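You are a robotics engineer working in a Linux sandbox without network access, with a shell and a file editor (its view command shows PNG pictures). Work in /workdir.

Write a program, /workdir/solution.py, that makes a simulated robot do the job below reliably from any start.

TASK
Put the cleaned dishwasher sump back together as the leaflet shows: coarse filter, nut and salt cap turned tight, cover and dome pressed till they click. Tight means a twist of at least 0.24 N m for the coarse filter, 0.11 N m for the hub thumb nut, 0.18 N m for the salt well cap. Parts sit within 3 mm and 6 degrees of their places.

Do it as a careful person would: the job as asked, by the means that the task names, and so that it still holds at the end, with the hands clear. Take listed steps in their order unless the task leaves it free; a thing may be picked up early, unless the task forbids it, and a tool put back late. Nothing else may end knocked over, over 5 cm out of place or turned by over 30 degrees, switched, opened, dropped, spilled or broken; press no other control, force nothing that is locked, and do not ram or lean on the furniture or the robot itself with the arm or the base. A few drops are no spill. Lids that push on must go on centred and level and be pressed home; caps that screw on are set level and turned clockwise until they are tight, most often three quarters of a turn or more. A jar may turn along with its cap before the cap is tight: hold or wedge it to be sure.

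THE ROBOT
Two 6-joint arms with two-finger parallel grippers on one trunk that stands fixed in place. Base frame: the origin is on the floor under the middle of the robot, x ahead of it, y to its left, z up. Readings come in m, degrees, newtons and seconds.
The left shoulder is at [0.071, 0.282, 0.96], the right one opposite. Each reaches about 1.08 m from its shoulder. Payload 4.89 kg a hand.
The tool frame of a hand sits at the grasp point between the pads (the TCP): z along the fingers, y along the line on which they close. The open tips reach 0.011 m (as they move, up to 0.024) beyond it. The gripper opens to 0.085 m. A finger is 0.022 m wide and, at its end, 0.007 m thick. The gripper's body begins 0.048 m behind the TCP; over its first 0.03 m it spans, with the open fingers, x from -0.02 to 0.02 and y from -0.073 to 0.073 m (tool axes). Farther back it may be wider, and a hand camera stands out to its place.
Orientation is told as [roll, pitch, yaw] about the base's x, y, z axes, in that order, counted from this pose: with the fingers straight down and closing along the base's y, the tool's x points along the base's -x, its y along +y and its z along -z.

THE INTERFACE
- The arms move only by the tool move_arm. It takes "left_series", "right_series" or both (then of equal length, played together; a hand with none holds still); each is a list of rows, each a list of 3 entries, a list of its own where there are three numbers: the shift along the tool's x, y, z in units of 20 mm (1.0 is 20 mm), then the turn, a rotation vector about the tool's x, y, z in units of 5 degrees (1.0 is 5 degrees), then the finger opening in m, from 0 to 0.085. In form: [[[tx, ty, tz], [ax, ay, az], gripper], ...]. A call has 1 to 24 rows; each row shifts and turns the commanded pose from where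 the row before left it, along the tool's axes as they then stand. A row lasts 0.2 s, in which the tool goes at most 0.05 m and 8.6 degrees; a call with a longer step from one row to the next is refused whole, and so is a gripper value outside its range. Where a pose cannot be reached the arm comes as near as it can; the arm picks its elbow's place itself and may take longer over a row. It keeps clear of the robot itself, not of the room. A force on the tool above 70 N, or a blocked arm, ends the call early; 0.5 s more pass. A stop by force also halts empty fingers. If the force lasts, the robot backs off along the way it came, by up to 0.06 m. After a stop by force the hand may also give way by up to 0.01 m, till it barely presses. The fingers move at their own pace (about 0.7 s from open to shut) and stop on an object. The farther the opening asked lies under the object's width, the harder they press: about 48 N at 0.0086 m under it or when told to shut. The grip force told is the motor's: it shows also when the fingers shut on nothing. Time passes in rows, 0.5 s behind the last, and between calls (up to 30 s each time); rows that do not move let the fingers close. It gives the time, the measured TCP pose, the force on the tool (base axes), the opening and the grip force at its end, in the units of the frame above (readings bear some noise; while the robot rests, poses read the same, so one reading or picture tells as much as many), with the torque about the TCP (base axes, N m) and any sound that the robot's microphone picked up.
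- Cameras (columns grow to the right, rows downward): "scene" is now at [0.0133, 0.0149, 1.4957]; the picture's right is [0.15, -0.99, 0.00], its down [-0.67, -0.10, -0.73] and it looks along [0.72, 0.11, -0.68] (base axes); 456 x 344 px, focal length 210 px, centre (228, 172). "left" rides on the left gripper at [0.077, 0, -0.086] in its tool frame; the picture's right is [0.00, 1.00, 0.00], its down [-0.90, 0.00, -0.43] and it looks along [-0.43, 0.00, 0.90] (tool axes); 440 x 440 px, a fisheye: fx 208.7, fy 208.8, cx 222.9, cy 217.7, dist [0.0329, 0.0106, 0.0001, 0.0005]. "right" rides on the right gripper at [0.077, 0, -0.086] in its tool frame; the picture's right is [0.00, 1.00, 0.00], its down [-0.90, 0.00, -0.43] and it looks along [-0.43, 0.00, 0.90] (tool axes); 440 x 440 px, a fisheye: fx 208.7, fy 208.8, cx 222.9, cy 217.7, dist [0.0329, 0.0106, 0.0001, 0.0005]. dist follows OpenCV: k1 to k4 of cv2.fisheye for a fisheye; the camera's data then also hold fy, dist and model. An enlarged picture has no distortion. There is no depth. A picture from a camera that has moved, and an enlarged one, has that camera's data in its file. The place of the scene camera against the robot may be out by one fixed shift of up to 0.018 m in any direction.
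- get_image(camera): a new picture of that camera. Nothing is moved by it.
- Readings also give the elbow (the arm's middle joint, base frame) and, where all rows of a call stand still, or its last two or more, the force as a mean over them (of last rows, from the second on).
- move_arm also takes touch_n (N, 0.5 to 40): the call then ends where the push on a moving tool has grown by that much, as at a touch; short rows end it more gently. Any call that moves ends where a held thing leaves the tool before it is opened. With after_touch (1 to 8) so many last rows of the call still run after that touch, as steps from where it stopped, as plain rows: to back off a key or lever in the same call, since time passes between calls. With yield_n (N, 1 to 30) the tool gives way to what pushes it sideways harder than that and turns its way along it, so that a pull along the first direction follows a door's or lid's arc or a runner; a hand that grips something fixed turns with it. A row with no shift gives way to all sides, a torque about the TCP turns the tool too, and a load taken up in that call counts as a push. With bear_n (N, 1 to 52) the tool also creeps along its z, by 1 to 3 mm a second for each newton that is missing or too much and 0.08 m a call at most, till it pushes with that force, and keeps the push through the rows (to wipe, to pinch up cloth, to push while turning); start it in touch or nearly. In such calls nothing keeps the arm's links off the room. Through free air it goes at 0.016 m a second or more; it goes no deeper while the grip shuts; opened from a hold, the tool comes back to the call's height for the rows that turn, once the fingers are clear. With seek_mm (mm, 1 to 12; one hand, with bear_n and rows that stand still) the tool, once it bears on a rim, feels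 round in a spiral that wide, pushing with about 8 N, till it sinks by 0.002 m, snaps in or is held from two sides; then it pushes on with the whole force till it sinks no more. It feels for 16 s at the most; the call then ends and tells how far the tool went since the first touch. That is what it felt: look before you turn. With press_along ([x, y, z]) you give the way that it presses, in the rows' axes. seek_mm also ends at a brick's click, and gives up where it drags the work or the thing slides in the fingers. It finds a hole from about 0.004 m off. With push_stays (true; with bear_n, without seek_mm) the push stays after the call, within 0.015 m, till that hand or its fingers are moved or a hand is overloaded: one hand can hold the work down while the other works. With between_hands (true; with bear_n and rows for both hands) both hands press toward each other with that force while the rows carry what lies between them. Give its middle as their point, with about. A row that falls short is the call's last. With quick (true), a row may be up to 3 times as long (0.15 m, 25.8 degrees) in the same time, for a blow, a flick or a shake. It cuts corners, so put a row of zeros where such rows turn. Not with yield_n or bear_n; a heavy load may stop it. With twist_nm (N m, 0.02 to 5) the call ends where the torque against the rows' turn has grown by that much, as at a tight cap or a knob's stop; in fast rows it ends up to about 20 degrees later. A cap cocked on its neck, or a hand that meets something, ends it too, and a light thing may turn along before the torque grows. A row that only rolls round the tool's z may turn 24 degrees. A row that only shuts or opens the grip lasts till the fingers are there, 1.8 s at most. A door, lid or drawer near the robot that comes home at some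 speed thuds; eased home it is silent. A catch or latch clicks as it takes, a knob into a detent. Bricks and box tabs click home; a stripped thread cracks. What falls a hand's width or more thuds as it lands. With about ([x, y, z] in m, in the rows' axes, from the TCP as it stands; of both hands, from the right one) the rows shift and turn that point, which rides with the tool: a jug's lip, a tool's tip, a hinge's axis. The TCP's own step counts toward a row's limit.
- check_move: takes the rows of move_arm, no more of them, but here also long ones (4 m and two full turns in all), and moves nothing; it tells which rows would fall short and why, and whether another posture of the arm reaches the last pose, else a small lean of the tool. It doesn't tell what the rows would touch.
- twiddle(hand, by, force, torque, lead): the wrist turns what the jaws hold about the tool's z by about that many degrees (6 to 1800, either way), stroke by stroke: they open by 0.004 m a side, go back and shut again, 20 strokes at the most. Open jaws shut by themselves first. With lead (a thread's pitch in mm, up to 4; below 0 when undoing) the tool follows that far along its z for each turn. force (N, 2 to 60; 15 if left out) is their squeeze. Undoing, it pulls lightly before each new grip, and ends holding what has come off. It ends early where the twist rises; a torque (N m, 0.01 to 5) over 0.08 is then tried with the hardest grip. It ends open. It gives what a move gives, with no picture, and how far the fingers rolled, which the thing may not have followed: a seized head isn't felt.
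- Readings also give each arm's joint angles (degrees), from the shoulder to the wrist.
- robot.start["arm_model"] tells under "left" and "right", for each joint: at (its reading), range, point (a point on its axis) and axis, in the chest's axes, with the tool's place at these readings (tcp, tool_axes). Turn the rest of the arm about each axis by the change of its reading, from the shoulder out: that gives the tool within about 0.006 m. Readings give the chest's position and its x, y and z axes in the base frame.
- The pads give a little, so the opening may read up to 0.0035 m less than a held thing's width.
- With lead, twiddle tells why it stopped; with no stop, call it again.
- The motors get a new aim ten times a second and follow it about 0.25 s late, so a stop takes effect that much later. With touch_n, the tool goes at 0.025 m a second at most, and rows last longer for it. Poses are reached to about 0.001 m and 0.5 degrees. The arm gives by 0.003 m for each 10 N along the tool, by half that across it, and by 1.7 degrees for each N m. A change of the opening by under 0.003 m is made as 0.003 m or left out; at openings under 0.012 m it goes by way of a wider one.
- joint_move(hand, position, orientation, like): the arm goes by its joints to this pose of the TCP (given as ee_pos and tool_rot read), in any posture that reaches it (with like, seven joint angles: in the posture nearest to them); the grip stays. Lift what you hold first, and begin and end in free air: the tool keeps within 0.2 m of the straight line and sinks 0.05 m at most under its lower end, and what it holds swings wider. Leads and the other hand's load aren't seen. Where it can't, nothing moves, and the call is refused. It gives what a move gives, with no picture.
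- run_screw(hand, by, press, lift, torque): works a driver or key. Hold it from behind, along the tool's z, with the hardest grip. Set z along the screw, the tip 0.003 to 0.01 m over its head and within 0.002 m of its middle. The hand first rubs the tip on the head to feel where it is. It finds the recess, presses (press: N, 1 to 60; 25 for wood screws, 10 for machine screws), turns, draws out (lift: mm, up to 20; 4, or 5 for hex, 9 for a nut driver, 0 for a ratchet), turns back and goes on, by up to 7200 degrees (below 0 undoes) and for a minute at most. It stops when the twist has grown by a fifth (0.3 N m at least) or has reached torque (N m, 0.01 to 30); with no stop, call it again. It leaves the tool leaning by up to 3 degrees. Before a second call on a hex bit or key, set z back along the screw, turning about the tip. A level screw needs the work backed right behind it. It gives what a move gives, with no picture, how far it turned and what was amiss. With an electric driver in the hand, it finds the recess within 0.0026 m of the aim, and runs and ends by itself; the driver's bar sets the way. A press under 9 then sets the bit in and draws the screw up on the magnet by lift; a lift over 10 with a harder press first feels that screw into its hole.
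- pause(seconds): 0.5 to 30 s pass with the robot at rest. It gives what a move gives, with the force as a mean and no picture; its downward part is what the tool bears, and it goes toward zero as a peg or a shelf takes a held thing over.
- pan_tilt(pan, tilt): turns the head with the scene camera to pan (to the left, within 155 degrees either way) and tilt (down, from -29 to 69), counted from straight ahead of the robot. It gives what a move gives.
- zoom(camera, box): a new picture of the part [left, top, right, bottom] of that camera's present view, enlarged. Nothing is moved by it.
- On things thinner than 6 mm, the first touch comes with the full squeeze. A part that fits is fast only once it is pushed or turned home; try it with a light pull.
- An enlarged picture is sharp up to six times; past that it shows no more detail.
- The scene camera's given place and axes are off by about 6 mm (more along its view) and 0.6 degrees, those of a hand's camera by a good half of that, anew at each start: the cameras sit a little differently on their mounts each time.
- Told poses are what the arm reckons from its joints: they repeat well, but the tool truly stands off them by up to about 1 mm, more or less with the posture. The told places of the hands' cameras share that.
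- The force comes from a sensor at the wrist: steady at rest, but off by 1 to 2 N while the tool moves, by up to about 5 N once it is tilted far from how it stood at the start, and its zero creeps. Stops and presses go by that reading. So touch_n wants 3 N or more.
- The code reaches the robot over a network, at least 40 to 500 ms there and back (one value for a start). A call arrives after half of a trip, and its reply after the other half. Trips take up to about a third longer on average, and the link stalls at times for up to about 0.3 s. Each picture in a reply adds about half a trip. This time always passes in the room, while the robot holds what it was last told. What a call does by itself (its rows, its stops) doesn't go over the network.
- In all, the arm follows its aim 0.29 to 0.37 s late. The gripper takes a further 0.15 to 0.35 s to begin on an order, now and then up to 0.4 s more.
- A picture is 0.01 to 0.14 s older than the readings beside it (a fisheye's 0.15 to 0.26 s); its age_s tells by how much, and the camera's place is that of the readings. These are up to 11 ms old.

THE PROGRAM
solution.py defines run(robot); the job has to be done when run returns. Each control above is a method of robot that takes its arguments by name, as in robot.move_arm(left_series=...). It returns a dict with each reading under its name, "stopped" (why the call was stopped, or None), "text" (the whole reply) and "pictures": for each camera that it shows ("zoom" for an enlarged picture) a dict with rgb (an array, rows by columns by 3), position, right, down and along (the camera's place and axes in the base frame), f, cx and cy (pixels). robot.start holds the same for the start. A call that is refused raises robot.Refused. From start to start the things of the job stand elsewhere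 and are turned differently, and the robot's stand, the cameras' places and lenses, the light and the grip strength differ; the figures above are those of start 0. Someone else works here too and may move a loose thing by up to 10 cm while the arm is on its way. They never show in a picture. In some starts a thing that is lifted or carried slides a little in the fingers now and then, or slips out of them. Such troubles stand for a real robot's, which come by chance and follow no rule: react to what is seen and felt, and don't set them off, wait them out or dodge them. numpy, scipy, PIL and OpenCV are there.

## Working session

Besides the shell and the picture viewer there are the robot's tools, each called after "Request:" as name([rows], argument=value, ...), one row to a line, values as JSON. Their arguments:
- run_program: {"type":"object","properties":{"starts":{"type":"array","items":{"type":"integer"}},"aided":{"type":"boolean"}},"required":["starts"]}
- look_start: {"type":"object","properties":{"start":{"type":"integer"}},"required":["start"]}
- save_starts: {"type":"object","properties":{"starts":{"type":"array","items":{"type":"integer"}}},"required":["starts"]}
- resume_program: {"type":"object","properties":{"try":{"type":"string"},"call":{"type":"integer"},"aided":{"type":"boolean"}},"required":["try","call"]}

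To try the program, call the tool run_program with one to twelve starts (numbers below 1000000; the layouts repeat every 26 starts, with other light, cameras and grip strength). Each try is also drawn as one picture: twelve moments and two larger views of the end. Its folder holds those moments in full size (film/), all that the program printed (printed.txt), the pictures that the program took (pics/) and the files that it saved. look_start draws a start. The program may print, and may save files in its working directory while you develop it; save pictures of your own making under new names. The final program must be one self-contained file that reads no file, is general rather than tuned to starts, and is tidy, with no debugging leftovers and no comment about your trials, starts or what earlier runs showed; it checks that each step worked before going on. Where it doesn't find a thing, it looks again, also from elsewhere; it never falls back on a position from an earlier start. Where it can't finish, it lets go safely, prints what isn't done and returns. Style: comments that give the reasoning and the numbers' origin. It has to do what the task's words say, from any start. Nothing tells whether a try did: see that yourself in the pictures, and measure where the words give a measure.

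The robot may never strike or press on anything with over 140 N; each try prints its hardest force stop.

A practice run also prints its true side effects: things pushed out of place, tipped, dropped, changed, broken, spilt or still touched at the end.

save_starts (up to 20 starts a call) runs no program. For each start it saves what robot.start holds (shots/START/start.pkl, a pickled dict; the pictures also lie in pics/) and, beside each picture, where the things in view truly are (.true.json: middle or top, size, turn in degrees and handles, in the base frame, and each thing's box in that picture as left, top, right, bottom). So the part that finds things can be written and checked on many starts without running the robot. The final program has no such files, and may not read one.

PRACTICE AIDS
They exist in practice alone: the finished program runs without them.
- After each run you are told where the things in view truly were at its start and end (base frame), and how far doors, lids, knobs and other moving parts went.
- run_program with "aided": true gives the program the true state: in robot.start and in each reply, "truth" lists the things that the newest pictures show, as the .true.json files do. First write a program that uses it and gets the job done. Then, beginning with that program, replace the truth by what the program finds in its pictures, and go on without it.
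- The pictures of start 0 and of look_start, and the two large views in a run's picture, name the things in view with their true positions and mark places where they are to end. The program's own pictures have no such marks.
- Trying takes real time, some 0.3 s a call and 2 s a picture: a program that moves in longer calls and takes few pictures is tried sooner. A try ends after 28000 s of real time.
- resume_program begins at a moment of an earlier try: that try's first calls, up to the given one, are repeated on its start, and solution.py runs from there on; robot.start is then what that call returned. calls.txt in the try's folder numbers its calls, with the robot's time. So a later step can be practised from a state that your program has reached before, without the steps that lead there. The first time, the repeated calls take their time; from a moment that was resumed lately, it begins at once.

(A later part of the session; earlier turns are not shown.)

```bash
cd /workdir; cat src/e_arm.py
```

```text
ROW_SHIFT, ROW_TURN = 0.045, 8.0    # just under what one row may do
ROWS_PER_CALL = 24
GIVE = 0.3 * MM                     # how far the arm gives for each newton along the tool
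TRAVEL_MARGIN = 10 * MM             # the arm lags and cuts corners by about this much at speed
LINK_MARGIN = 12 * MM               # the links feel no touch, and the room is known to some 5 mm
EFFORT = np.array([2.0, 2.0, 1.2, 1.0, 1.0, 1.0])   # time that a degree of each joint costs


class Spheres:
    """An obstacle made of spheres: the other arm."""

    def __init__(self, centres, radii):
        self.centres, self.radii = centres, radii

    def distance(self, points, reach):
        low, high = (self.centres - self.radii[:, None]).min(0), (self.centres + self.radii[:, None]).max(0)
        near = np.max(np.maximum(low - points, points - high), -1) < reach
        result = np.full(near.shape, np.inf)
        result[near] = (np.linalg.norm(points[near][:, None] - self.centres, axis=2) - self.radii).min(1)
        return result


def pose_steps(start, end, step, degrees=ROW_TURN):
    """Poses along the straight way to end, no farther apart than step and degrees."""
    way = offset(start, end)
    count = max(1, math.ceil(max(np.linalg.norm(way[:3]) / step, np.degrees(np.linalg.norm(way[3:])) / degrees)))
    return list(nudged(start, np.outer(np.arange(1, count + 1) / count, way)))


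def joint_steps(start, end, step):
    count = max(1, math.ceil(np.max(np.abs(end - start) * EFFORT) / step))
    return start + np.outer(np.arange(1, count + 1) / count, end - start)


def find_path(start, goal, is_free, rounds=400):
    """Joint waypoints from start to goal: straight, else in an arch, else by two random trees."""
    def open_way(a, b):
        return is_free(joint_steps(a, b, 2.0)).all()

    if open_way(start, goal):
        return [goal]
    for up in (2, 4, 7, 11, 16):
        # Shoulder and wrist turning alike lift the tool without tilting it.
        lift = np.array([0, up, 0, up, 0, 0]) * -np.sign(start[1] + start[2] / 2)
        for way in ([start, start + lift, goal + lift, goal], [start, (start + goal) / 2 + lift, goal]):
            if all(open_way(a, b) for a, b in zip(way, way[1:])):
                return way[1:]
    trees = [[(start, None)], [(goal, None)]]

    def grow(tree, toward):
        nearest = min(tree, key=lambda node: np.linalg.norm((node[0] - toward) * EFFORT))
        steps = joint_steps(nearest[0], toward, 2.0)
        free = int(np.cumprod(is_free(steps)).sum())
        if free:
            tree.append((steps[free - 1], nearest))
        return (tree[-1] if free else nearest), free == len(steps)

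    for i in range(rounds):
        spread = RANDOM.choice([8, 20, 20 + 100 * i / rounds]) / EFFORT
        sample = start + RANDOM.random() * (goal - start) + RANDOM.normal(size=6) * spread
        node, _ = grow(trees[i % 2], np.clip(sample, JOINT_LOW + 1, JOINT_HIGH - 1))
        other, joined = grow(trees[1 - i % 2], node[0])
        if joined:
            halves = [[], []]
            for half, link in zip(halves, (node, other)[::1 - 2 * (i % 2)]):
                while link:
                    half.append(link[0])
                    link = link[1]
            way = halves[0][::-1] + halves[1]
            for _ in range(40):
                # Cut corners between random points of the way.
                a, b = sorted(RANDOM.integers(len(way) - 1, size=2))
                p, q = (way[k] + RANDOM.choice([0, RANDOM.random(), 1]) * (way[k + 1] - way[k]) for k in (a, b))
                if b > a and open_way(p, q):
                    way = way[:a + 1] + [p, q] + way[b + 1:]
            kept = [start]
            while len(way) > 1:
                way = way[next((k for k in range(len(way) - 1, 1, -1) if open_way(way[0], way[k])), 1):]
                kept.append(way[0])
            return kept[1:]
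    return None


class Arm:
    """One arm with its hand and camera: readings, straight moves, and travel round obstacles."""

    def __init__(self, robot, side, scene):
        self.robot, self.side, self.scene = robot, side, scene
        self.linkage = Linkage(side)
        self.clicks = 0
        self.held, self.in_hand = None, None    # the part in the fingers, and its pose in the tool frame
        self.bias = np.eye(4)                   # makes this arm's told poses agree with the other's
        self.read(robot.start)
        self.opening = min(self.gap, 0.085)
        self.lens = robot.start["pictures"][side]
        self.camera_in_tool = inverse(self.pose) @ camera_pose(self.lens)
        self.mount = np.eye(4)      # how the camera truly sits against its told place
        self.cast = np.zeros(2)     # its colour cast
        self.calibrated = False
        self.parked = False

    def read(self, reply):
        def value(name):
            return np.array(reply[f"{self.side}_{name}"], float)

        turned = Rotation.from_euler("xyz", value("tool_rot"), degrees=True).as_matrix()
        self.pose = self.bias @ frame(turned, value("ee_pos")) @ FINGERS_DOWN
        self.joints = np.delete(value("joint angles"), 2)   # the third of the seven is a dummy
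        self.posture = self.linkage.posture(self.joints)
        self.force, self.torque = value("contact_force"), value("ft_torque")
        self.gap, self.squeeze = float(value("finger_gap")), float(value("finger_force"))
        heard = " ".join(line for line in reply["text"].splitlines() if line.startswith("heard"))
        self.clicks += "snap" in heard or "click" in heard
        if self.held:
            self.held.pose = self.pose @ self.in_hand

    def ask(self, control, **arguments):
        try:
            return getattr(self.robot, control)(**arguments)
        except self.robot.Refused as refusal:
            raise Trouble(f"{control} was refused: {refusal}") from refusal

    # ---- moving

    def follow(self, poses, rest=0, **options):
        """Goes through the poses, a row each. Returns why it was stopped, or None."""
        self.parked &= len(poses) == 0
        poses = list(poses) + [None] * rest
        for first in range(0, len(poses), ROWS_PER_CALL):
            rows, last = [], self.pose
            for pose in poses[first:first + ROWS_PER_CALL]:
                step = np.zeros(6) if pose is None else offset(np.eye(4), inverse(last) @ pose)
                parts = math.ceil(max(np.linalg.norm(step[:3]) / 0.049, np.degrees(np.linalg.norm(step[3:])) / 8.5, 1))
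                step, last = step / parts, last if pose is None else pose
                rows.append([(step[:3] / 0.02).tolist(), (np.degrees(step[3:]) / 5).tolist(), self.opening])
            reply = self.ask("move_arm", **{f"{self.side}_series": rows}, **options)
            self.read(reply)
            if reply["stopped"]:
                return reply["stopped"]
        return None

    def rest(self, rows=2, **options):
        return self.follow([], rest=rows, **options)

    def set_opening(self, opening):
        """The fingers need up to 0.75 s to begin and 0.7 s for their whole way."""
        self.opening = float(np.clip(opening, 0, 0.085))
        self.rest(5)

    def move(self, *targets, step=0.02):
        poses = []
        for target in targets:
            poses += pose_steps(poses[-1] if poses else self.pose, target, step, 5.0)
        return self.follow(poses, rest=1)

    def settle(self, target):
        """Takes out what is left after a move, less the half millimetre by which the arm overshoots."""
        miss = target[:3, 3] - self.pose[:3, 3]
        if np.linalg.norm(miss) > 0.8 * MM:
            self.move(self.sparing(shift(*-0.5 * MM * unit(miss)) @ target), step=0.008)

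    def sparing(self, target):
        """The wrist has 0.7 degrees of backlash, so chasing a smaller miss only turns it the other way."""
        close = np.degrees(np.linalg.norm(offset(self.pose, target)[3:])) < 0.8
        return frame(self.pose[:3, :3], target[:3, 3]) if close else target

    def feel(self, target, newtons=5.0, step=0.005):
        """Goes straight toward the target till it touches something. Returns how far short it stayed.

        The arm misses its aim by the same amount as long as it keeps its direction,
        so each further call in that direction takes out the miss of the one before.
        """
        start = self.pose
        self.follow(pose_steps(start, self.sparing(target), step), touch_n=newtons)
        return float((target[:3, 3] - self.pose[:3, 3]) @ unit(target[:3, 3] - start[:3, 3]))

    def pressing(self, newtons):
        """Options for move_arm that push straight down, however the tool leans."""
        return {"bear_n": newtons, "press_along": (-self.pose[2, :3]).tolist()}

    def unload(self, weight):
        """Backs off till it barely presses; else the hand would spring down when the fingers open."""
        for _ in range(2):
            push = self.force[2] - weight
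            if push > 3:
                self.move(raised(self.pose, GIVE * (push - 1.5)))

    def as_obstacle(self):
        centres, radii = self.linkage.spheres(self.joints)
        hand = apply(self.pose, np.array([[0, 0, -0.02], [0.02, 0, -0.09], [0, 0, -0.17]]))
        return Spheres(np.r_[centres, hand], np.r_[radii, 0.08, 0.09, 0.05] + 0.03)

    def clearance(self, joints, hand, things, reach=0.01):
        """The least gap between the things and the hand's spheres or the arm's links, for each set of joints."""
        result = np.full(len(joints), reach)
        links, thickness = self.linkage.spheres(joints)
        bodies = [(apply(self.linkage.tool(joints), hand[:, :3]), hand[:, 3], things),
                  (links, thickness + LINK_MARGIN,
                   self.scene.room + [self.scene.clutter] + [t for t in things if isinstance(t, Spheres)])]
        for centres, radii, obstacles in bodies:
            low, high = centres.min((0, 1)), centres.max((0, 1))
            for thing in obstacles:
                if isinstance(thing, Thing):
                    away = np.maximum(np.maximum(low - thing.centre(), thing.centre() - high), 0)
                    if np.linalg.norm(away) > thing.shape.radius + radii.max() + reach:
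                        continue
                result = np.minimum(result, (thing.distance(centres, radii + reach) - radii).min(1))
        return result

    def travel_room(self, joints):
        """Clearance beyond the margin that travel at speed needs, with whatever the hand holds."""
        hand = hand_spheres(min(self.gap, self.opening), abs(self.gap - self.opening) / 2)
        hand = hand[(hand[:, 3] > MM) | (np.arange(len(hand)) % 3 == 0)]
        if self.held:
            points = apply(self.in_hand, self.held.shape.edges[::4, 0])
            # The far ends of a long part swing wider.
            hand = np.r_[hand, np.c_[points, 0.08 * np.hypot(points[:, 0], points[:, 1])]]
        return self.clearance(joints, hand + [0, 0, 0, TRAVEL_MARGIN], self.scene.in_way_of_travel(self))

    def way_out(self, joints):
        """From a tight spot: small joint steps, each the one that gains most room."""
        moves = np.array(list(itertools.product((0, 1, -1), repeat=5)))
        moves = np.c_[unit(moves), np.zeros(len(moves))] * 2 / EFFORT
        way = [joints]
        while len(way) < 40 and self.travel_room(way[-1][None])[0] < 0:
            best = np.argmax(self.travel_room(way[-1] + moves) - 0.05 * MM * np.count_nonzero(moves, 1))
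            if best == 0:
                break
            way.append(way[-1] + moves[best])
        return way

    def plan(self, goal, rounds=400):
        """Joint waypoints from here to the goal, or None."""
        first, last = self.way_out(self.joints), self.way_out(goal)
        allowed = min(0, *self.travel_room(np.array([first[-1], last[-1]])))

        def is_free(joints):
            # The tool must not swing up, and no row may ask for a straight wrist.
            steady = (self.linkage.tool(joints)[:, 2, 2] < -0.2) & (np.abs(np.abs(joints[:, 4]) - 90) < 70)
            return steady & (self.travel_room(joints) >= allowed)

        way = find_path(first[-1], last[-1], is_free, rounds) if allowed > -TRAVEL_MARGIN / 2 else None
        return way and first[1:] + way + last[-2::-1]

    def travel(self, target, make_way=True):
        """Goes to a pose in free air along a planned way."""
        if make_way:
            self.scene.make_way_for(self)
        goal, reachable = self.linkage.solve(target, self.posture)
        way = self.plan(goal) if reachable else None
        if way is None:
            raise Trouble(f"no free way for the {self.side} arm")
        poses = [self.pose]
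        for a, b in zip([self.joints] + way, way):
            fine = self.linkage.tool(joint_steps(a, b, 0.4))
            for pose, ahead in zip(fine, fine[1:]):
                turned = np.degrees(np.arccos(np.clip((np.sum(poses[-1][:3, :3] * ahead[:3, :3]) - 1) / 2, -1, 1)))
                if np.linalg.norm(ahead[:3, 3] - poses[-1][:3, 3]) > ROW_SHIFT or turned > ROW_TURN:
                    poses.append(pose)
            poses += [fine[-1]] * (1 + (len(fine) > 10))    # a still row keeps the corner from being cut
        # The arm needs a second to come to rest, and a picture is up to 0.26 s older than its told place.
        stopped = self.follow(poses[1:], rest=3)
        miss = offset(self.pose, target)
        if stopped or np.linalg.norm(miss[:3]) > 8 * MM or np.degrees(np.linalg.norm(miss[3:])) > 4:
            raise Trouble(f"the {self.side} arm did not get through ({stopped or 'fell short'})")

    # ---- looking

    def zoom(self, point, half, rest=0):
        """An enlarged picture that reaches `half` metres to each side of the point."""
        self.rest(rest)
        lens = self.lens
        local = apply(inverse(self.pose @ self.camera_in_tool @ self.mount), point[None])[0]
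        # The window in the plain picture; enlarging more than six times shows no more detail.
        reach = max(math.atan2(half, np.linalg.norm(local)), math.radians(10))
        low, high = (np.tan(np.clip(np.arctan2(local[:2], local[2]) + side * reach, -0.95, 0.95)) for side in (-1, 1))
        corners = np.array([[low, [low[0], high[1]]], [[high[0], low[1]], high]])
        # Its corners in the fisheye picture.
        angle = np.arctan(np.linalg.norm(corners, axis=2, keepdims=True))
        bent = angle * (1 + sum(k * angle ** (2 * i + 2) for i, k in enumerate(lens["dist"])))
        uv = np.clip([lens["cx"], lens["cy"]] + lens["f"] * bent * unit(corners), 0, lens["rgb"].shape[1::-1])
        box = uv[0, :, 0].max(), uv[:, 0, 1].max(), uv[1, :, 0].min(), uv[:, 1, 1].min()
        return View(self.ask("zoom", camera=self.side, box=[round(v) for v in box])["pictures"]["zoom"], self)

    def stations(self, point, half, distance, slant, unlike=(), ignore=()):
        """Tool poses from which the camera has a free view of the point, the handiest first, with their costs.

        They favour that distance and slant from straight above, and differ from the views in `unlike`.
        """
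        azimuth, lean, factor, roll = (a.ravel() for a in np.meshgrid(
            np.arange(0, 360, 30) + RANDOM.uniform(0, 30), (4, 14, 24, 34, 44, 54), (1, 1.2, 1.5, 1.9),
            np.arange(0, 360, 20) + RANDOM.uniform(0, 20)))
        # The fingertips show from 6 degrees under the picture's middle, so the point is kept above it.
        above = np.clip(np.degrees(np.arctan2(half, distance * factor)) - 3, 4, 24)
        cameras = shift(*point) @ turn("z", azimuth) @ turn("y", lean) @ shift(z=distance * factor) \
            @ FINGERS_DOWN @ turn("z", roll) @ turn("x", -above)
        tools = cameras @ inverse(self.camera_in_tool)
        joints, ok = self.linkage.solve(tools, self.posture)
        cost = np.max(np.abs(joints - self.joints) * EFFORT, 1) / 90 + ((lean - slant) / 15) ** 2 + 2 * (factor - 1)
        for view in unlike:
            apart = angle_between(cameras[:, :3, 3] - point, view.camera[:3, 3] - point)
            cost += 5 * np.exp(-(apart / 28) ** 2)
            if not self.calibrated:
                # Only different rolls tell a shifted camera from a shifted pan.
                cost += 4 * np.exp(-(angle_between(cameras[:, :3, 0], view.camera[:3, 0]) / 45) ** 2)
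        order = np.flatnonzero(ok & (tools[:, 2, 2] < -0.55))
        order = order[np.argsort(cost[order])]
        probes = point + np.r_[[[0, 0, 0]], ring_of_points(min(0.4 * half / MM, 25), 0, 4)]
        blockers = [thing for thing in self.scene.solid_things() if thing not in ignore]
        for batch in np.array_split(order, len(order) // 40 + 1):
            for i in batch[self.travel_room(joints[batch]) >= 0] if len(batch) else ():
                eye = cameras[i, :3, 3]
                ray = point + np.outer(np.linspace(0, 1, 8), eye - point)
                if not hidden(probes, eye, blockers).any() \
                        and self.scene.other(self).as_obstacle().distance(ray, 0.05).min() > 0:
                    yield tools[i], cost[i]

    def look(self, point, half, distance, slant, unlike=(), ignore=()):
        self.scene.make_way_for(self)
        for tool, _ in itertools.islice(self.stations(point, half, distance, slant, unlike, ignore), 3):
            with suppress(Trouble):
                self.travel(tool)
                return self.zoom(point, half)
        raise Trouble(f"the {self.side} camera gets no free view")
```

```bash
cd /workdir; cat src/f_scene.py
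```

```text
# --------------------------------------------------------------------- scene

FOUND = 0.5     # fit quality from which a thing counts as seen; wrong matches stay well under it
LOOSE = uncertainty(4, 4, 12, 12)
LEVEL = uncertainty(4, 0.3, 0.2, 8)


class Scene:
    """What is known of the room, the pan and the parts, and the looking that keeps it up to date."""

    def __init__(self, robot):
        self.board, self.holder, self.screen = make_board(), make_holder(), make_screen()
        self.pan, self.parts = make_pan(), make_parts()
        self.room = []
        self.arms = [Arm(robot, side, self) for side in ("right", "left")]
        # Travel stays over the tallest loose part (70 mm), wherever one may have been put meanwhile.
        self.clutter = Thing("clutter", Shape().box(-1000, 1000, -2000, 2000, -700, 72), shift(1.5, 0, BOARD_TOP))
        self.trunk = Thing("trunk", Shape().box(-300, 200, -520, 520, 0, 1060).box(-300, 150, -160, 160, 0, 1650),
                           np.eye(4))

    def other(self, arm):
        return self.arms[arm is self.arms[0]]

    def solid_things(self, without=None):
        return [thing for thing in (self.pan, self.holder, *self.parts) if thing.pose is not None and thing is not without]

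    def in_way_of_hand(self, without=None):
        return self.room + [self.trunk] + [self.board] * (self.board.pose is not None) + self.solid_things(without)

    def in_way_of_travel(self, arm):
        return self.in_way_of_hand(arm.held) + [self.clutter, self.other(arm).as_obstacle()]

    def make_way_for(self, arm):
        if self.other(arm).calibrated:
            self.park(self.other(arm))

    def park(self, arm):
        """Takes an arm out to its own side, where it hides nothing and touches nothing."""
        if arm.parked:
            return
        sign = arm.linkage.sign
        spots = [shift(x, sign * y, z) @ turn("z", yaw) @ turn("y", lean) @ FINGERS_DOWN
                 for y in (0.62, 0.52, 0.42) for lean in (0, 25, -25) for z in (1.02, 1.1, 0.95)
                 for x in (0.6, 0.7, 0.8, 0.9, 0.5) for yaw in (0,)]
        joints, ok = arm.linkage.solve(np.array(spots), arm.posture)
        for i in np.flatnonzero(ok & (arm.travel_room(joints) > 5 * MM))[:3]:
            with suppress(Trouble):
                arm.travel(spots[i], make_way=False)
                break
        arm.parked = True

    def over_pan(self, point):
        return bool(np.all(np.abs(apply(inverse(self.pan.pose), point[None])[0, :2]) < -self.pan.shape.low[:2]))

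    def support(self, points):
        """Height of whatever lies under the points: table, board, or the pan and what sits in it."""
        own = apply(inverse(self.board.pose), points)
        on_board = np.all((own[:, :2] > self.board.shape.low[:2]) & (own[:, :2] < self.board.shape.high[:2]), 1)
        top = self.board.pose[2, 3]
        height = np.where(on_board, top, top + self.board.shape.low[2])
        levels = top + np.arange(1, 135, 2) * MM
        near = np.flatnonzero(np.linalg.norm(points[:, :2] - self.pan.pose[:2, 3], axis=1) < 0.19)
        column = np.stack(np.broadcast_arrays(points[near, :1], points[near, 1:2], levels), -1)
        for thing in [self.pan] + [part for part in self.parts if part.seated]:
            inside = thing.distance(column, 0.0) < 0
            height[near] = np.maximum(height[near], (inside * (levels + MM)).max(1, initial=0))
        return height

    def resting(self, part, spots, attitudes):
        """The part in each attitude, with its middle over each spot and its lowest edge on the support."""
        centred = attitudes @ shift(*-part.shape.middle)
        outline = np.r_[part.shape.edges[:, 0], [[0, 0, 0]]]
        centred = raised(centred, -apply(centred, outline)[..., 2].min(1))
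        return combine(shift(spots[:, 0], spots[:, 1], self.support(spots)), centred)

    def attitudes(self, part, step, odd=False):
        """The ways a part may lie, in turns that move its ends by about step. Odd ones are rarer."""
        yaws = turn("z", np.linspace(0, 360, max(8, round(5 * part.shape.radius / step)), endpoint=False))
        if not part.round:
            flat = yaws[:len(yaws) // len(part.spins) + 1]
            return combine(flat, turn("y", np.array([-6, 6]))) if odd else flat
        tall = bool(part.shape.high[2] > 50 * MM)
        ways = [np.eye(4)[None]] * (not odd) + [combine(yaws, turn("y", part.lying))] * (tall != odd)
        if odd:
            ways += [combine(yaws[::2], turn("y", 27))] + [turn("y", np.array([180]))] * (not part.reversible)
        return np.concatenate(ways)

    # ---- board, pan and cameras

    def set_board(self, pose):
        self.board.pose = pose
        self.room = make_room(pose) + [self.screen] * (self.screen.pose is not None)
        self.clutter.pose = pose @ shift(0.7)

    def set_pan(self, pose):
        for part in self.parts:
            if part.pose is not None and self.over_pan(part.centre()):
                part.pose = pose @ inverse(self.pan.pose) @ part.pose
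        self.pan.pose = pose

    def find_pan(self):
        """From high up with the right hand, whose elbow has nothing in its way. Returns the pictures."""
        arm = self.arms[0]
        for x, y, z, yaw in ((0.64, -0.1, 1.14, 0), (0.7, -0.22, 1.1, 25), (0.55, -0.15, 1.2, -20)):
            arm.travel(shift(x, y, z) @ turn("z", yaw) @ FINGERS_DOWN)
            views = [arm.zoom(np.array([0.82, side, TABLE_TOP]), 0.36) for side in (-0.2, 0.22)]
            seen = self.search_pan(shift(0.85, 0.03, BOARD_TOP), views, 0.2, 0.35)
            if seen.quality > 0.6 * FOUND:
                self.pan.pose = shift(*seen.pose[:2, 3], BOARD_TOP) @ turn("z", heading(seen.pose))
                self.set_board(shift(*self.pan.pose[:3, 3]))    # will do till the board has been measured
                return views
        raise Trouble("the pan is not to be seen")

    def find_board(self, views):
        """The pan stands near the board's middle, and the robot faces the board's long side."""
        for view in views:
            view.forget()
        poses = combine(self.board.pose, grid(0.09, 0.15, 0.01), turn("z", np.arange(-12, 13, 1.5)))
        guesses = search(self.board, poses, views, 0.01, keep=5, lean=0, lift=0)
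        seen = best_fit(self.board, guesses, views, uncertainty(10, 0.1, 0.01, 2), widths=(5, 4, 3, 2, 1.5, 1.5),
                        others=[self.pan])
        if seen.quality < 0.6 * FOUND:
            raise Trouble("the board is not to be seen")
        self.set_board(shift(*seen.pose[:2, 3], self.pan.pose[2, 3]) @ turn("z", heading(seen.pose)))

    def find_screen(self):
        """The left elbow may start within millimetres of the screen, so the right hand measures it first."""
        arm, views = self.arms[0], []
        self.screen.pose = self.board.pose @ SCREEN_NEAR
        self.set_board(self.board.pose)
        corner = apply(self.screen.pose, np.array([[0.05, 0, 0.05]]))[0]
        # From over the left arm, and rolled so that the fingers are not in the way.
        for x, z in ((0.33, 1.48), (0.53, 1.46), (0.68, 1.36)):
            with suppress(Trouble):
                arm.travel(shift(x, 0, z) @ turn("z", 95) @ turn("y", -66) @ turn("z", 65) @ FINGERS_DOWN)
                views.append(arm.zoom(corner, 0.18))
        guesses = search(self.screen, combine(grid(0.05, 0.06, 0.006), self.screen.pose), views, 0.006, lean=0, lift=0)
        guesses = [frame(self.screen.pose[:3, :3], guess[:3, 3]) for guess in guesses]
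        seen = best_fit(self.screen, guesses, views, uncertainty(10, 0.1, 0.05, 0.05), widths=(4, 3, 2, 2, 1.5, 1.5, 1, 1))
        # One view alone does not tell how far off it is.
        if len(views) < 2 or seen.quality < FOUND:
            raise Trouble("the screen beside the left arm is not to be seen")
        self.screen.pose = seen.pose

    def search_pan(self, around, views, half_x, half_y):
        poses = combine(shift(*around[:3, 3]), grid(half_x, half_y, 0.016), turn("z", np.arange(0, 360, 6)))
        # The pan's outline is nearly the same when turned half round, so both ways are tried in detail.
        found = search(self.pan, poses, views, 0.014, keep=3, lean=0.2, lift=0.4)
        found += search(self.pan, combine(found[0], turn("z", 180), grid(0.01, 0.01, 0.005)), views, 0.008,
                        keep=1, lean=0.2, lift=0.4) if found else []
        return best_fit(self.pan, found, views, uncertainty(10, 6, 1, 3), others=[p for p in self.parts if p.seated])

    def calibrate(self, arm, count):
        """Finds how the camera sits on its hand, from pictures of the pan taken at different rolls and slants.

        The told place is off by up to a centimetre in the picture; the parts have 1 to 2 mm of play.
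        """
        views, sightings, start = [], [], self.pan.pose
        for i in range(2 * count):
            distance, slant = ((0.3, 12), (0.2, 32), (0.3, 35))[i % 3]
            point = apply(self.pan.pose, np.array([[0.07 * (-1) ** i, -0.02, 0.06]]))[0]
            views.append(arm.look(point, 0.4 * distance, distance, slant, unlike=views, ignore=[self.pan]))
            guesses = search(self.pan, combine(self.pan.pose, grid(0.02, 0.02, 0.004)), views[-1:], 0.006,
                             keep=1, lean=0.4)
            seen = best_fit(self.pan, guesses, views[-1:], uncertainty(5, 5, 1, 1))
            if seen.quality > FOUND:
                seen = fit(self.pan, seen.pose, views[-1:], uncertainty(10, 10, 2, 2), widths=(0.6, 0.5, 0.4, 0.4))
                sightings.append((views[-1], inverse(views[-1].camera) @ seen.pose, seen.information))
                self.adjust(arm, sightings, start)
            if len(sightings) == count:
                break
        if len(sightings) < 2:
            raise Trouble(f"the {arm.side} camera does not make out the pan")
        chroma = []
        for view, _, _ in sightings:
            row, column, ok = view.lookup(view.project(apply(self.pan.pose, self.pan.core)))
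            chroma += list((view.image[row, column][:, [0, 2]] - view.image[row, column][:, 1:2])[ok])
        # The pan's deck is a slightly blue grey.
        arm.cast, arm.calibrated = np.median(chroma, 0) - [-0.01, 0.02], True
        if self.other(arm).calibrated:
            # Each arm's told poses are off by a millimetre or so, but much the same all over the board.
            arm.bias, self.pan.pose = start @ inverse(self.pan.pose), start
            arm.rest(1)
        return views

    def adjust(self, arm, sightings, start):
        """Least squares for the pan's pose and the camera's mount, from the pan as each picture showed it."""
        for _ in range(3):
            # The mount is off by some 4 mm and 0.4 degrees; the pan stands level.
            normal, pull = np.zeros((12, 12)), np.zeros(12)
            normal[:6, :6] = uncertainty(2, 1.5, 0.01, 0.2) if self.other(arm).calibrated else uncertainty(30, 5, 0.01, 10)
            normal[6:, 6:] = uncertainty(5, 5, 0.5, 0.5)
            pull[:6] = normal[:6, :6] @ offset(self.pan.pose, start)
            pull[6:] = normal[6:, 6:] @ offset(arm.mount, np.eye(4))
            for view, relative, information in sightings:
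                seen = view.camera @ relative
                slopes = np.c_[np.eye(6), -np.stack([offset(seen, view.told @ nudged(arm.mount, 1e-5 * axis) @ relative)
                                                     for axis in np.eye(6)], 1) / 1e-5]
                # The told tool poses are themselves off by some 0.3 mm, differently in each posture.
                weight = np.linalg.inv(np.linalg.inv(information + np.eye(6))
                                       + np.linalg.inv(uncertainty(0.3, 0.3, 0.05, 0.05)))
                normal += slopes.T @ weight @ slopes
                pull += slopes.T @ weight @ offset(self.pan.pose, seen)
            step = np.linalg.solve(normal, pull)
            self.pan.pose, arm.mount = nudged(self.pan.pose, step[:6]), nudged(arm.mount, step[6:])

    def measure_pan(self, views):
        """Climbs to the best fit nearby: the rim's edges run 2.5 mm apart, so that a fit may rest on the wrong one."""
        edges, others = Thing("", self.pan.shape), self.solid_things(self.pan)
        best = Fit(self.pan.pose, 0.0, None)
        for _ in range(4):
            before = best
            best = best_fit(edges, combine(before.pose, grid(0.0025, 0.0025, 0.0025)), views,
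                            uncertainty(3, 0.05, 0.01, 1), others=others)
            if np.linalg.norm(offset(before.pose, best.pose)[:3]) < 1.5 * MM:
                break
        return Fit(shift(*best.pose[:2, 3], self.pan.pose[2, 3]) @ turn("z", heading(best.pose)), best.quality, None)

    def locate_pan(self):
        """Makes sure of the pan's place. Screwing drags it by a millimetre or two, and someone may move it."""
        views = []
        for attempt in range(5):
            half, distance = (0.16, 0.3) if attempt < 2 else (0.26, 0.4)
            views.append(self.look(self.pan.centre(), half, distance, 18, views, self.solid_things()))
            if attempt >= 2:
                found = self.search_pan(self.pan.pose, views[2:], 0.13, 0.13)
                if found.quality > 0.8 * FOUND:
                    self.set_pan(shift(*found.pose[:2, 3], self.pan.pose[2, 3]) @ turn("z", heading(found.pose)))
            seen = self.measure_pan(views)
            # One picture is enough to confirm the place, but not to change it.
            unmoved = np.ptp(apply(np.array([seen.pose, self.pan.pose]), self.pan.core), axis=0).max() < MM
            if seen.quality > 0.85 * FOUND and (attempt or unmoved):
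                self.set_pan(seen.pose)
                return
        raise Trouble("the pan is not to be seen")

    # ---- parts

    def look(self, point, half, distance, slant, unlike=(), ignore=(), arm=None):
        """A view by the given arm, or by the one that is handier."""
        def cost(candidate):
            best = next(candidate.stations(point, half, distance, slant, unlike, ignore), (None, np.inf))[1]
            return best + 1.5 * candidate.parked + 3 * np.linalg.norm(point - candidate.linkage.shoulder)

        arms = [arm] if arm else sorted((a for a in self.arms if a.calibrated), key=cost)
        for candidate in arms:
            try:
                return candidate.look(point, half, distance, slant, unlike, ignore)
            except Trouble:
                if candidate is arms[-1]:
                    raise

    def survey(self, slant=8):
        """Six overlapping pictures that cover the board and a hand's width of the table round it."""
        tiles = [(-0.1, 0.29), (0.11, 0.29), (-0.13, 0), (0.13, 0), (0.11, -0.29), (-0.1, -0.29)]
        views = []
        for point in apply(self.board.pose, np.c_[tiles, np.full(6, 0.02)]):
            with suppress(Trouble):
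                views.append(self.look(point, 0.17, 0.34, slant, ignore=self.solid_things()))
        return views

    def candidates(self, part, views, around, half_x, half_y, step, odd=False, on_pan=False):
        """Fits of the part at the likeliest places in that rectangle, clear of what is known to be elsewhere."""
        spots = combine(around, grid(half_x, half_y, step))[:, :3, 3]
        spots = spots[apply(inverse(self.board.pose), spots)[:, 0] > self.room[0].shape.low[0]]    # on the table
        others = self.solid_things(part)
        probes = np.c_[spots[:, :2], self.support(spots) + 4 * MM]
        if not on_pan:
            probes[:, 2] = self.board.pose[2, 3] + 4 * MM
        for thing in others:
            free = thing.distance(probes, 0.01) > (8 * MM if thing in self.parts and not thing.seated else MM)
            spots, probes = spots[free], probes[free]
        if len(spots) == 0:
            return []
        poses = self.resting(part, spots, self.attitudes(part, step, odd))
        freedom = 1.0 if odd else 0.3
        guesses = search(part, poses, views, step, 3 if part.colour in HUES else 6, freedom, freedom, others)
        fits = [self.settled(part, fit(part, pose, views, LOOSE, others=others), views) for pose in guesses]
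        return [f for f in fits if self.plausible(part, f.pose)]

    def plausible(self, part, pose):
        """No part reaches into the board or another thing, nor lies within or round another loose part."""
        others, outline = self.solid_things(part), apply(pose, part.shape.edges[:, 0])
        for other in others:
            if other in self.parts and not self.over_pan(other.centre()):
                middle = apply(inverse(other.pose), np.r_[part.centre(pose)[:2], other.centre()[2]][None])[0]
                if np.all((middle > other.shape.low - 3 * MM) & (middle < other.shape.high + 3 * MM)):
                    return False
        return overlap(part, pose[None], others)[0] < 4 * MM and self.room[0].distance(outline, 0.0).min() > -3 * MM \
            and self.board.distance(outline, 0.0).min() > -3 * MM

    def settled(self, part, free, views):
        """A part that seems to stand nearly level on the board or table does so exactly."""
        pose = free.pose
        if part.reversible and tilt(pose) > 90:
            pose = pose @ shift(z=part.shape.high[2]) @ turn("x", 180)
        floor = self.support(pose[None, :3, 3])[0]
        if tilt(pose) < 12 and abs(pose[2, 3] - floor) < 6 * MM:
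            level = shift(*part.centre(pose)[:2], floor) @ turn("z", heading(pose)) @ shift(*-part.shape.middle[:2])
            flat = fit(part, level, views, LEVEL, others=self.solid_things(part))
            if flat.quality > free.quality - 0.04:
                return flat
        return Fit(pose, free.quality, free.information)

    def find_parts(self):
        """First sight of all parts. The surest go first, so that look-alikes are left their own places."""
        views = self.survey()
        board = fit(self.board, shift(*self.board.pose[:2, 3], self.pan.pose[2, 3]) @ turn("z", heading(self.board.pose)),
                    views, uncertainty(10, 0.1, 0.01, 2), widths=(5, 4, 3, 2, 1.5, 1, 1), others=[self.pan])
        self.set_board(board.pose)
        for odd in (False, True):
            for part in sorted(self.parts, key=lambda p: (p.colour not in HUES, -p.shape.radius)):
                if part.pose is None:
                    found = self.candidates(part, views, self.board.pose, 0.23, 0.47, self.step_for(part), odd)
                    best = max(found, key=lambda f: f.quality, default=None)
                    if best and best.quality > FOUND:
                        part.pose = best.pose
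        guesses = search(self.holder, combine(self.board.pose, grid(0.19, 0.38, 0.004)), views, 0.004, lean=0, lift=0,
                         others=self.solid_things())
        holder = best_fit(self.holder, guesses, views, LEVEL, others=self.solid_things())
        self.holder.pose = holder.pose if holder.quality > 0.8 * FOUND else None

    @staticmethod
    def step_for(part):
        """A search grid of a fifth of the part's size loses none of them."""
        return float(np.clip(part.shape.radius / 5, 4 * MM, 9 * MM))

    def inspect(self, part):
        """Two close pictures from different sides. Says whether the part is where it was thought to be."""
        centre, views = part.centre(), []
        ignore = [part] + ([self.pan] + [p for p in self.parts if p.seated]) * self.over_pan(centre)
        for _ in range(2):
            views.append(self.look(centre, part.shape.radius + 0.02, max(0.2, 2.4 * part.shape.radius), 24, views, ignore,
                                   arm=views[0].arm if views else None))
        others = self.solid_things(part)
        guesses = search(part, combine(grid(0.006, 0.006, 0.003), part.pose), views, 4 * MM, keep=1)
        found = [self.settled(part, fit(part, pose, views, LOOSE, others=others), views) for pose in guesses + [part.pose]]
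        for odd in (False, True):
            if max(f.quality for f in found) < 0.75:
                found += self.candidates(part, views, shift(*centre), 0.02, 0.02, 4 * MM, odd, on_pan=True)
        # Much of a seated part is hidden, so that a wrong fit can come close to the true one.
        seat = part.centre(self.pan.pose @ part.seat)
        found = [f for f in found if self.plausible(part, f.pose) and
                 (np.linalg.norm((part.centre(f.pose) - seat)[:2]) > 6 * MM or part.centre(f.pose)[2] > seat[2] - 3 * MM)]
        best = max(found, key=lambda f: f.quality + 0.08 * (np.linalg.norm(part.centre(f.pose) - centre) < 3 * MM),
                   default=Fit(None, 0.0, None))
        in_seat = best.quality > 0 and np.linalg.norm(part.centre(best.pose) - seat) < 8 * MM
        seen = best.quality > FOUND * (0.9 if in_seat else 1.1)
        if seen:
            part.pose = best.pose
        return seen

    def locate(self, part):
        """Makes sure of a part's pose: where it was last seen, then round there, then everywhere."""
        if part.pose is not None and self.inspect(part):
            return
        part.lose()
        last = part.last_seen
        for attempt in range(0 if last is not None else 1, 4):
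            if attempt == 0:
                views, area = [], (shift(*last), 0.13, 0.13)
                for _ in range(3):
                    with suppress(Trouble):
                        views.append(self.look(last, 0.16, 0.32, 15, unlike=views, ignore=self.solid_things()))
            else:
                views, area = self.survey(slant=(8, 25, 35)[attempt - 1]), (self.board.pose, 0.3, 0.55)
            self.drop_missing(views)
            for odd in (False, True):
                found = self.candidates(part, views, *area, self.step_for(part), odd, on_pan=True)
                for guess in sorted(found, key=lambda f: -f.quality)[:2]:
                    if guess.quality > 0.8 * FOUND:
                        part.pose = guess.pose
                        with suppress(Trouble):
                            if self.inspect(part):
                                return
                        part.pose = None
        raise Trouble(f"the {part.name} is not to be found")

    def drop_missing(self, views):
        """Forgets loose parts that the pictures ought to show and don't, so that their places are searched too."""
        for part in self.parts:
            if part.pose is not None and not part.seated:
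                showing = [v for v in views if v.lookup(v.project(apply(part.pose, part.core)))[2].all()
                           and not hidden(part.centre()[None], v.camera[:3, 3], self.solid_things(part))[0]]
                if showing and fit(part, part.pose, showing, LOOSE, others=self.solid_things(part)).quality < 0.6 * FOUND:
                    part.lose()
```

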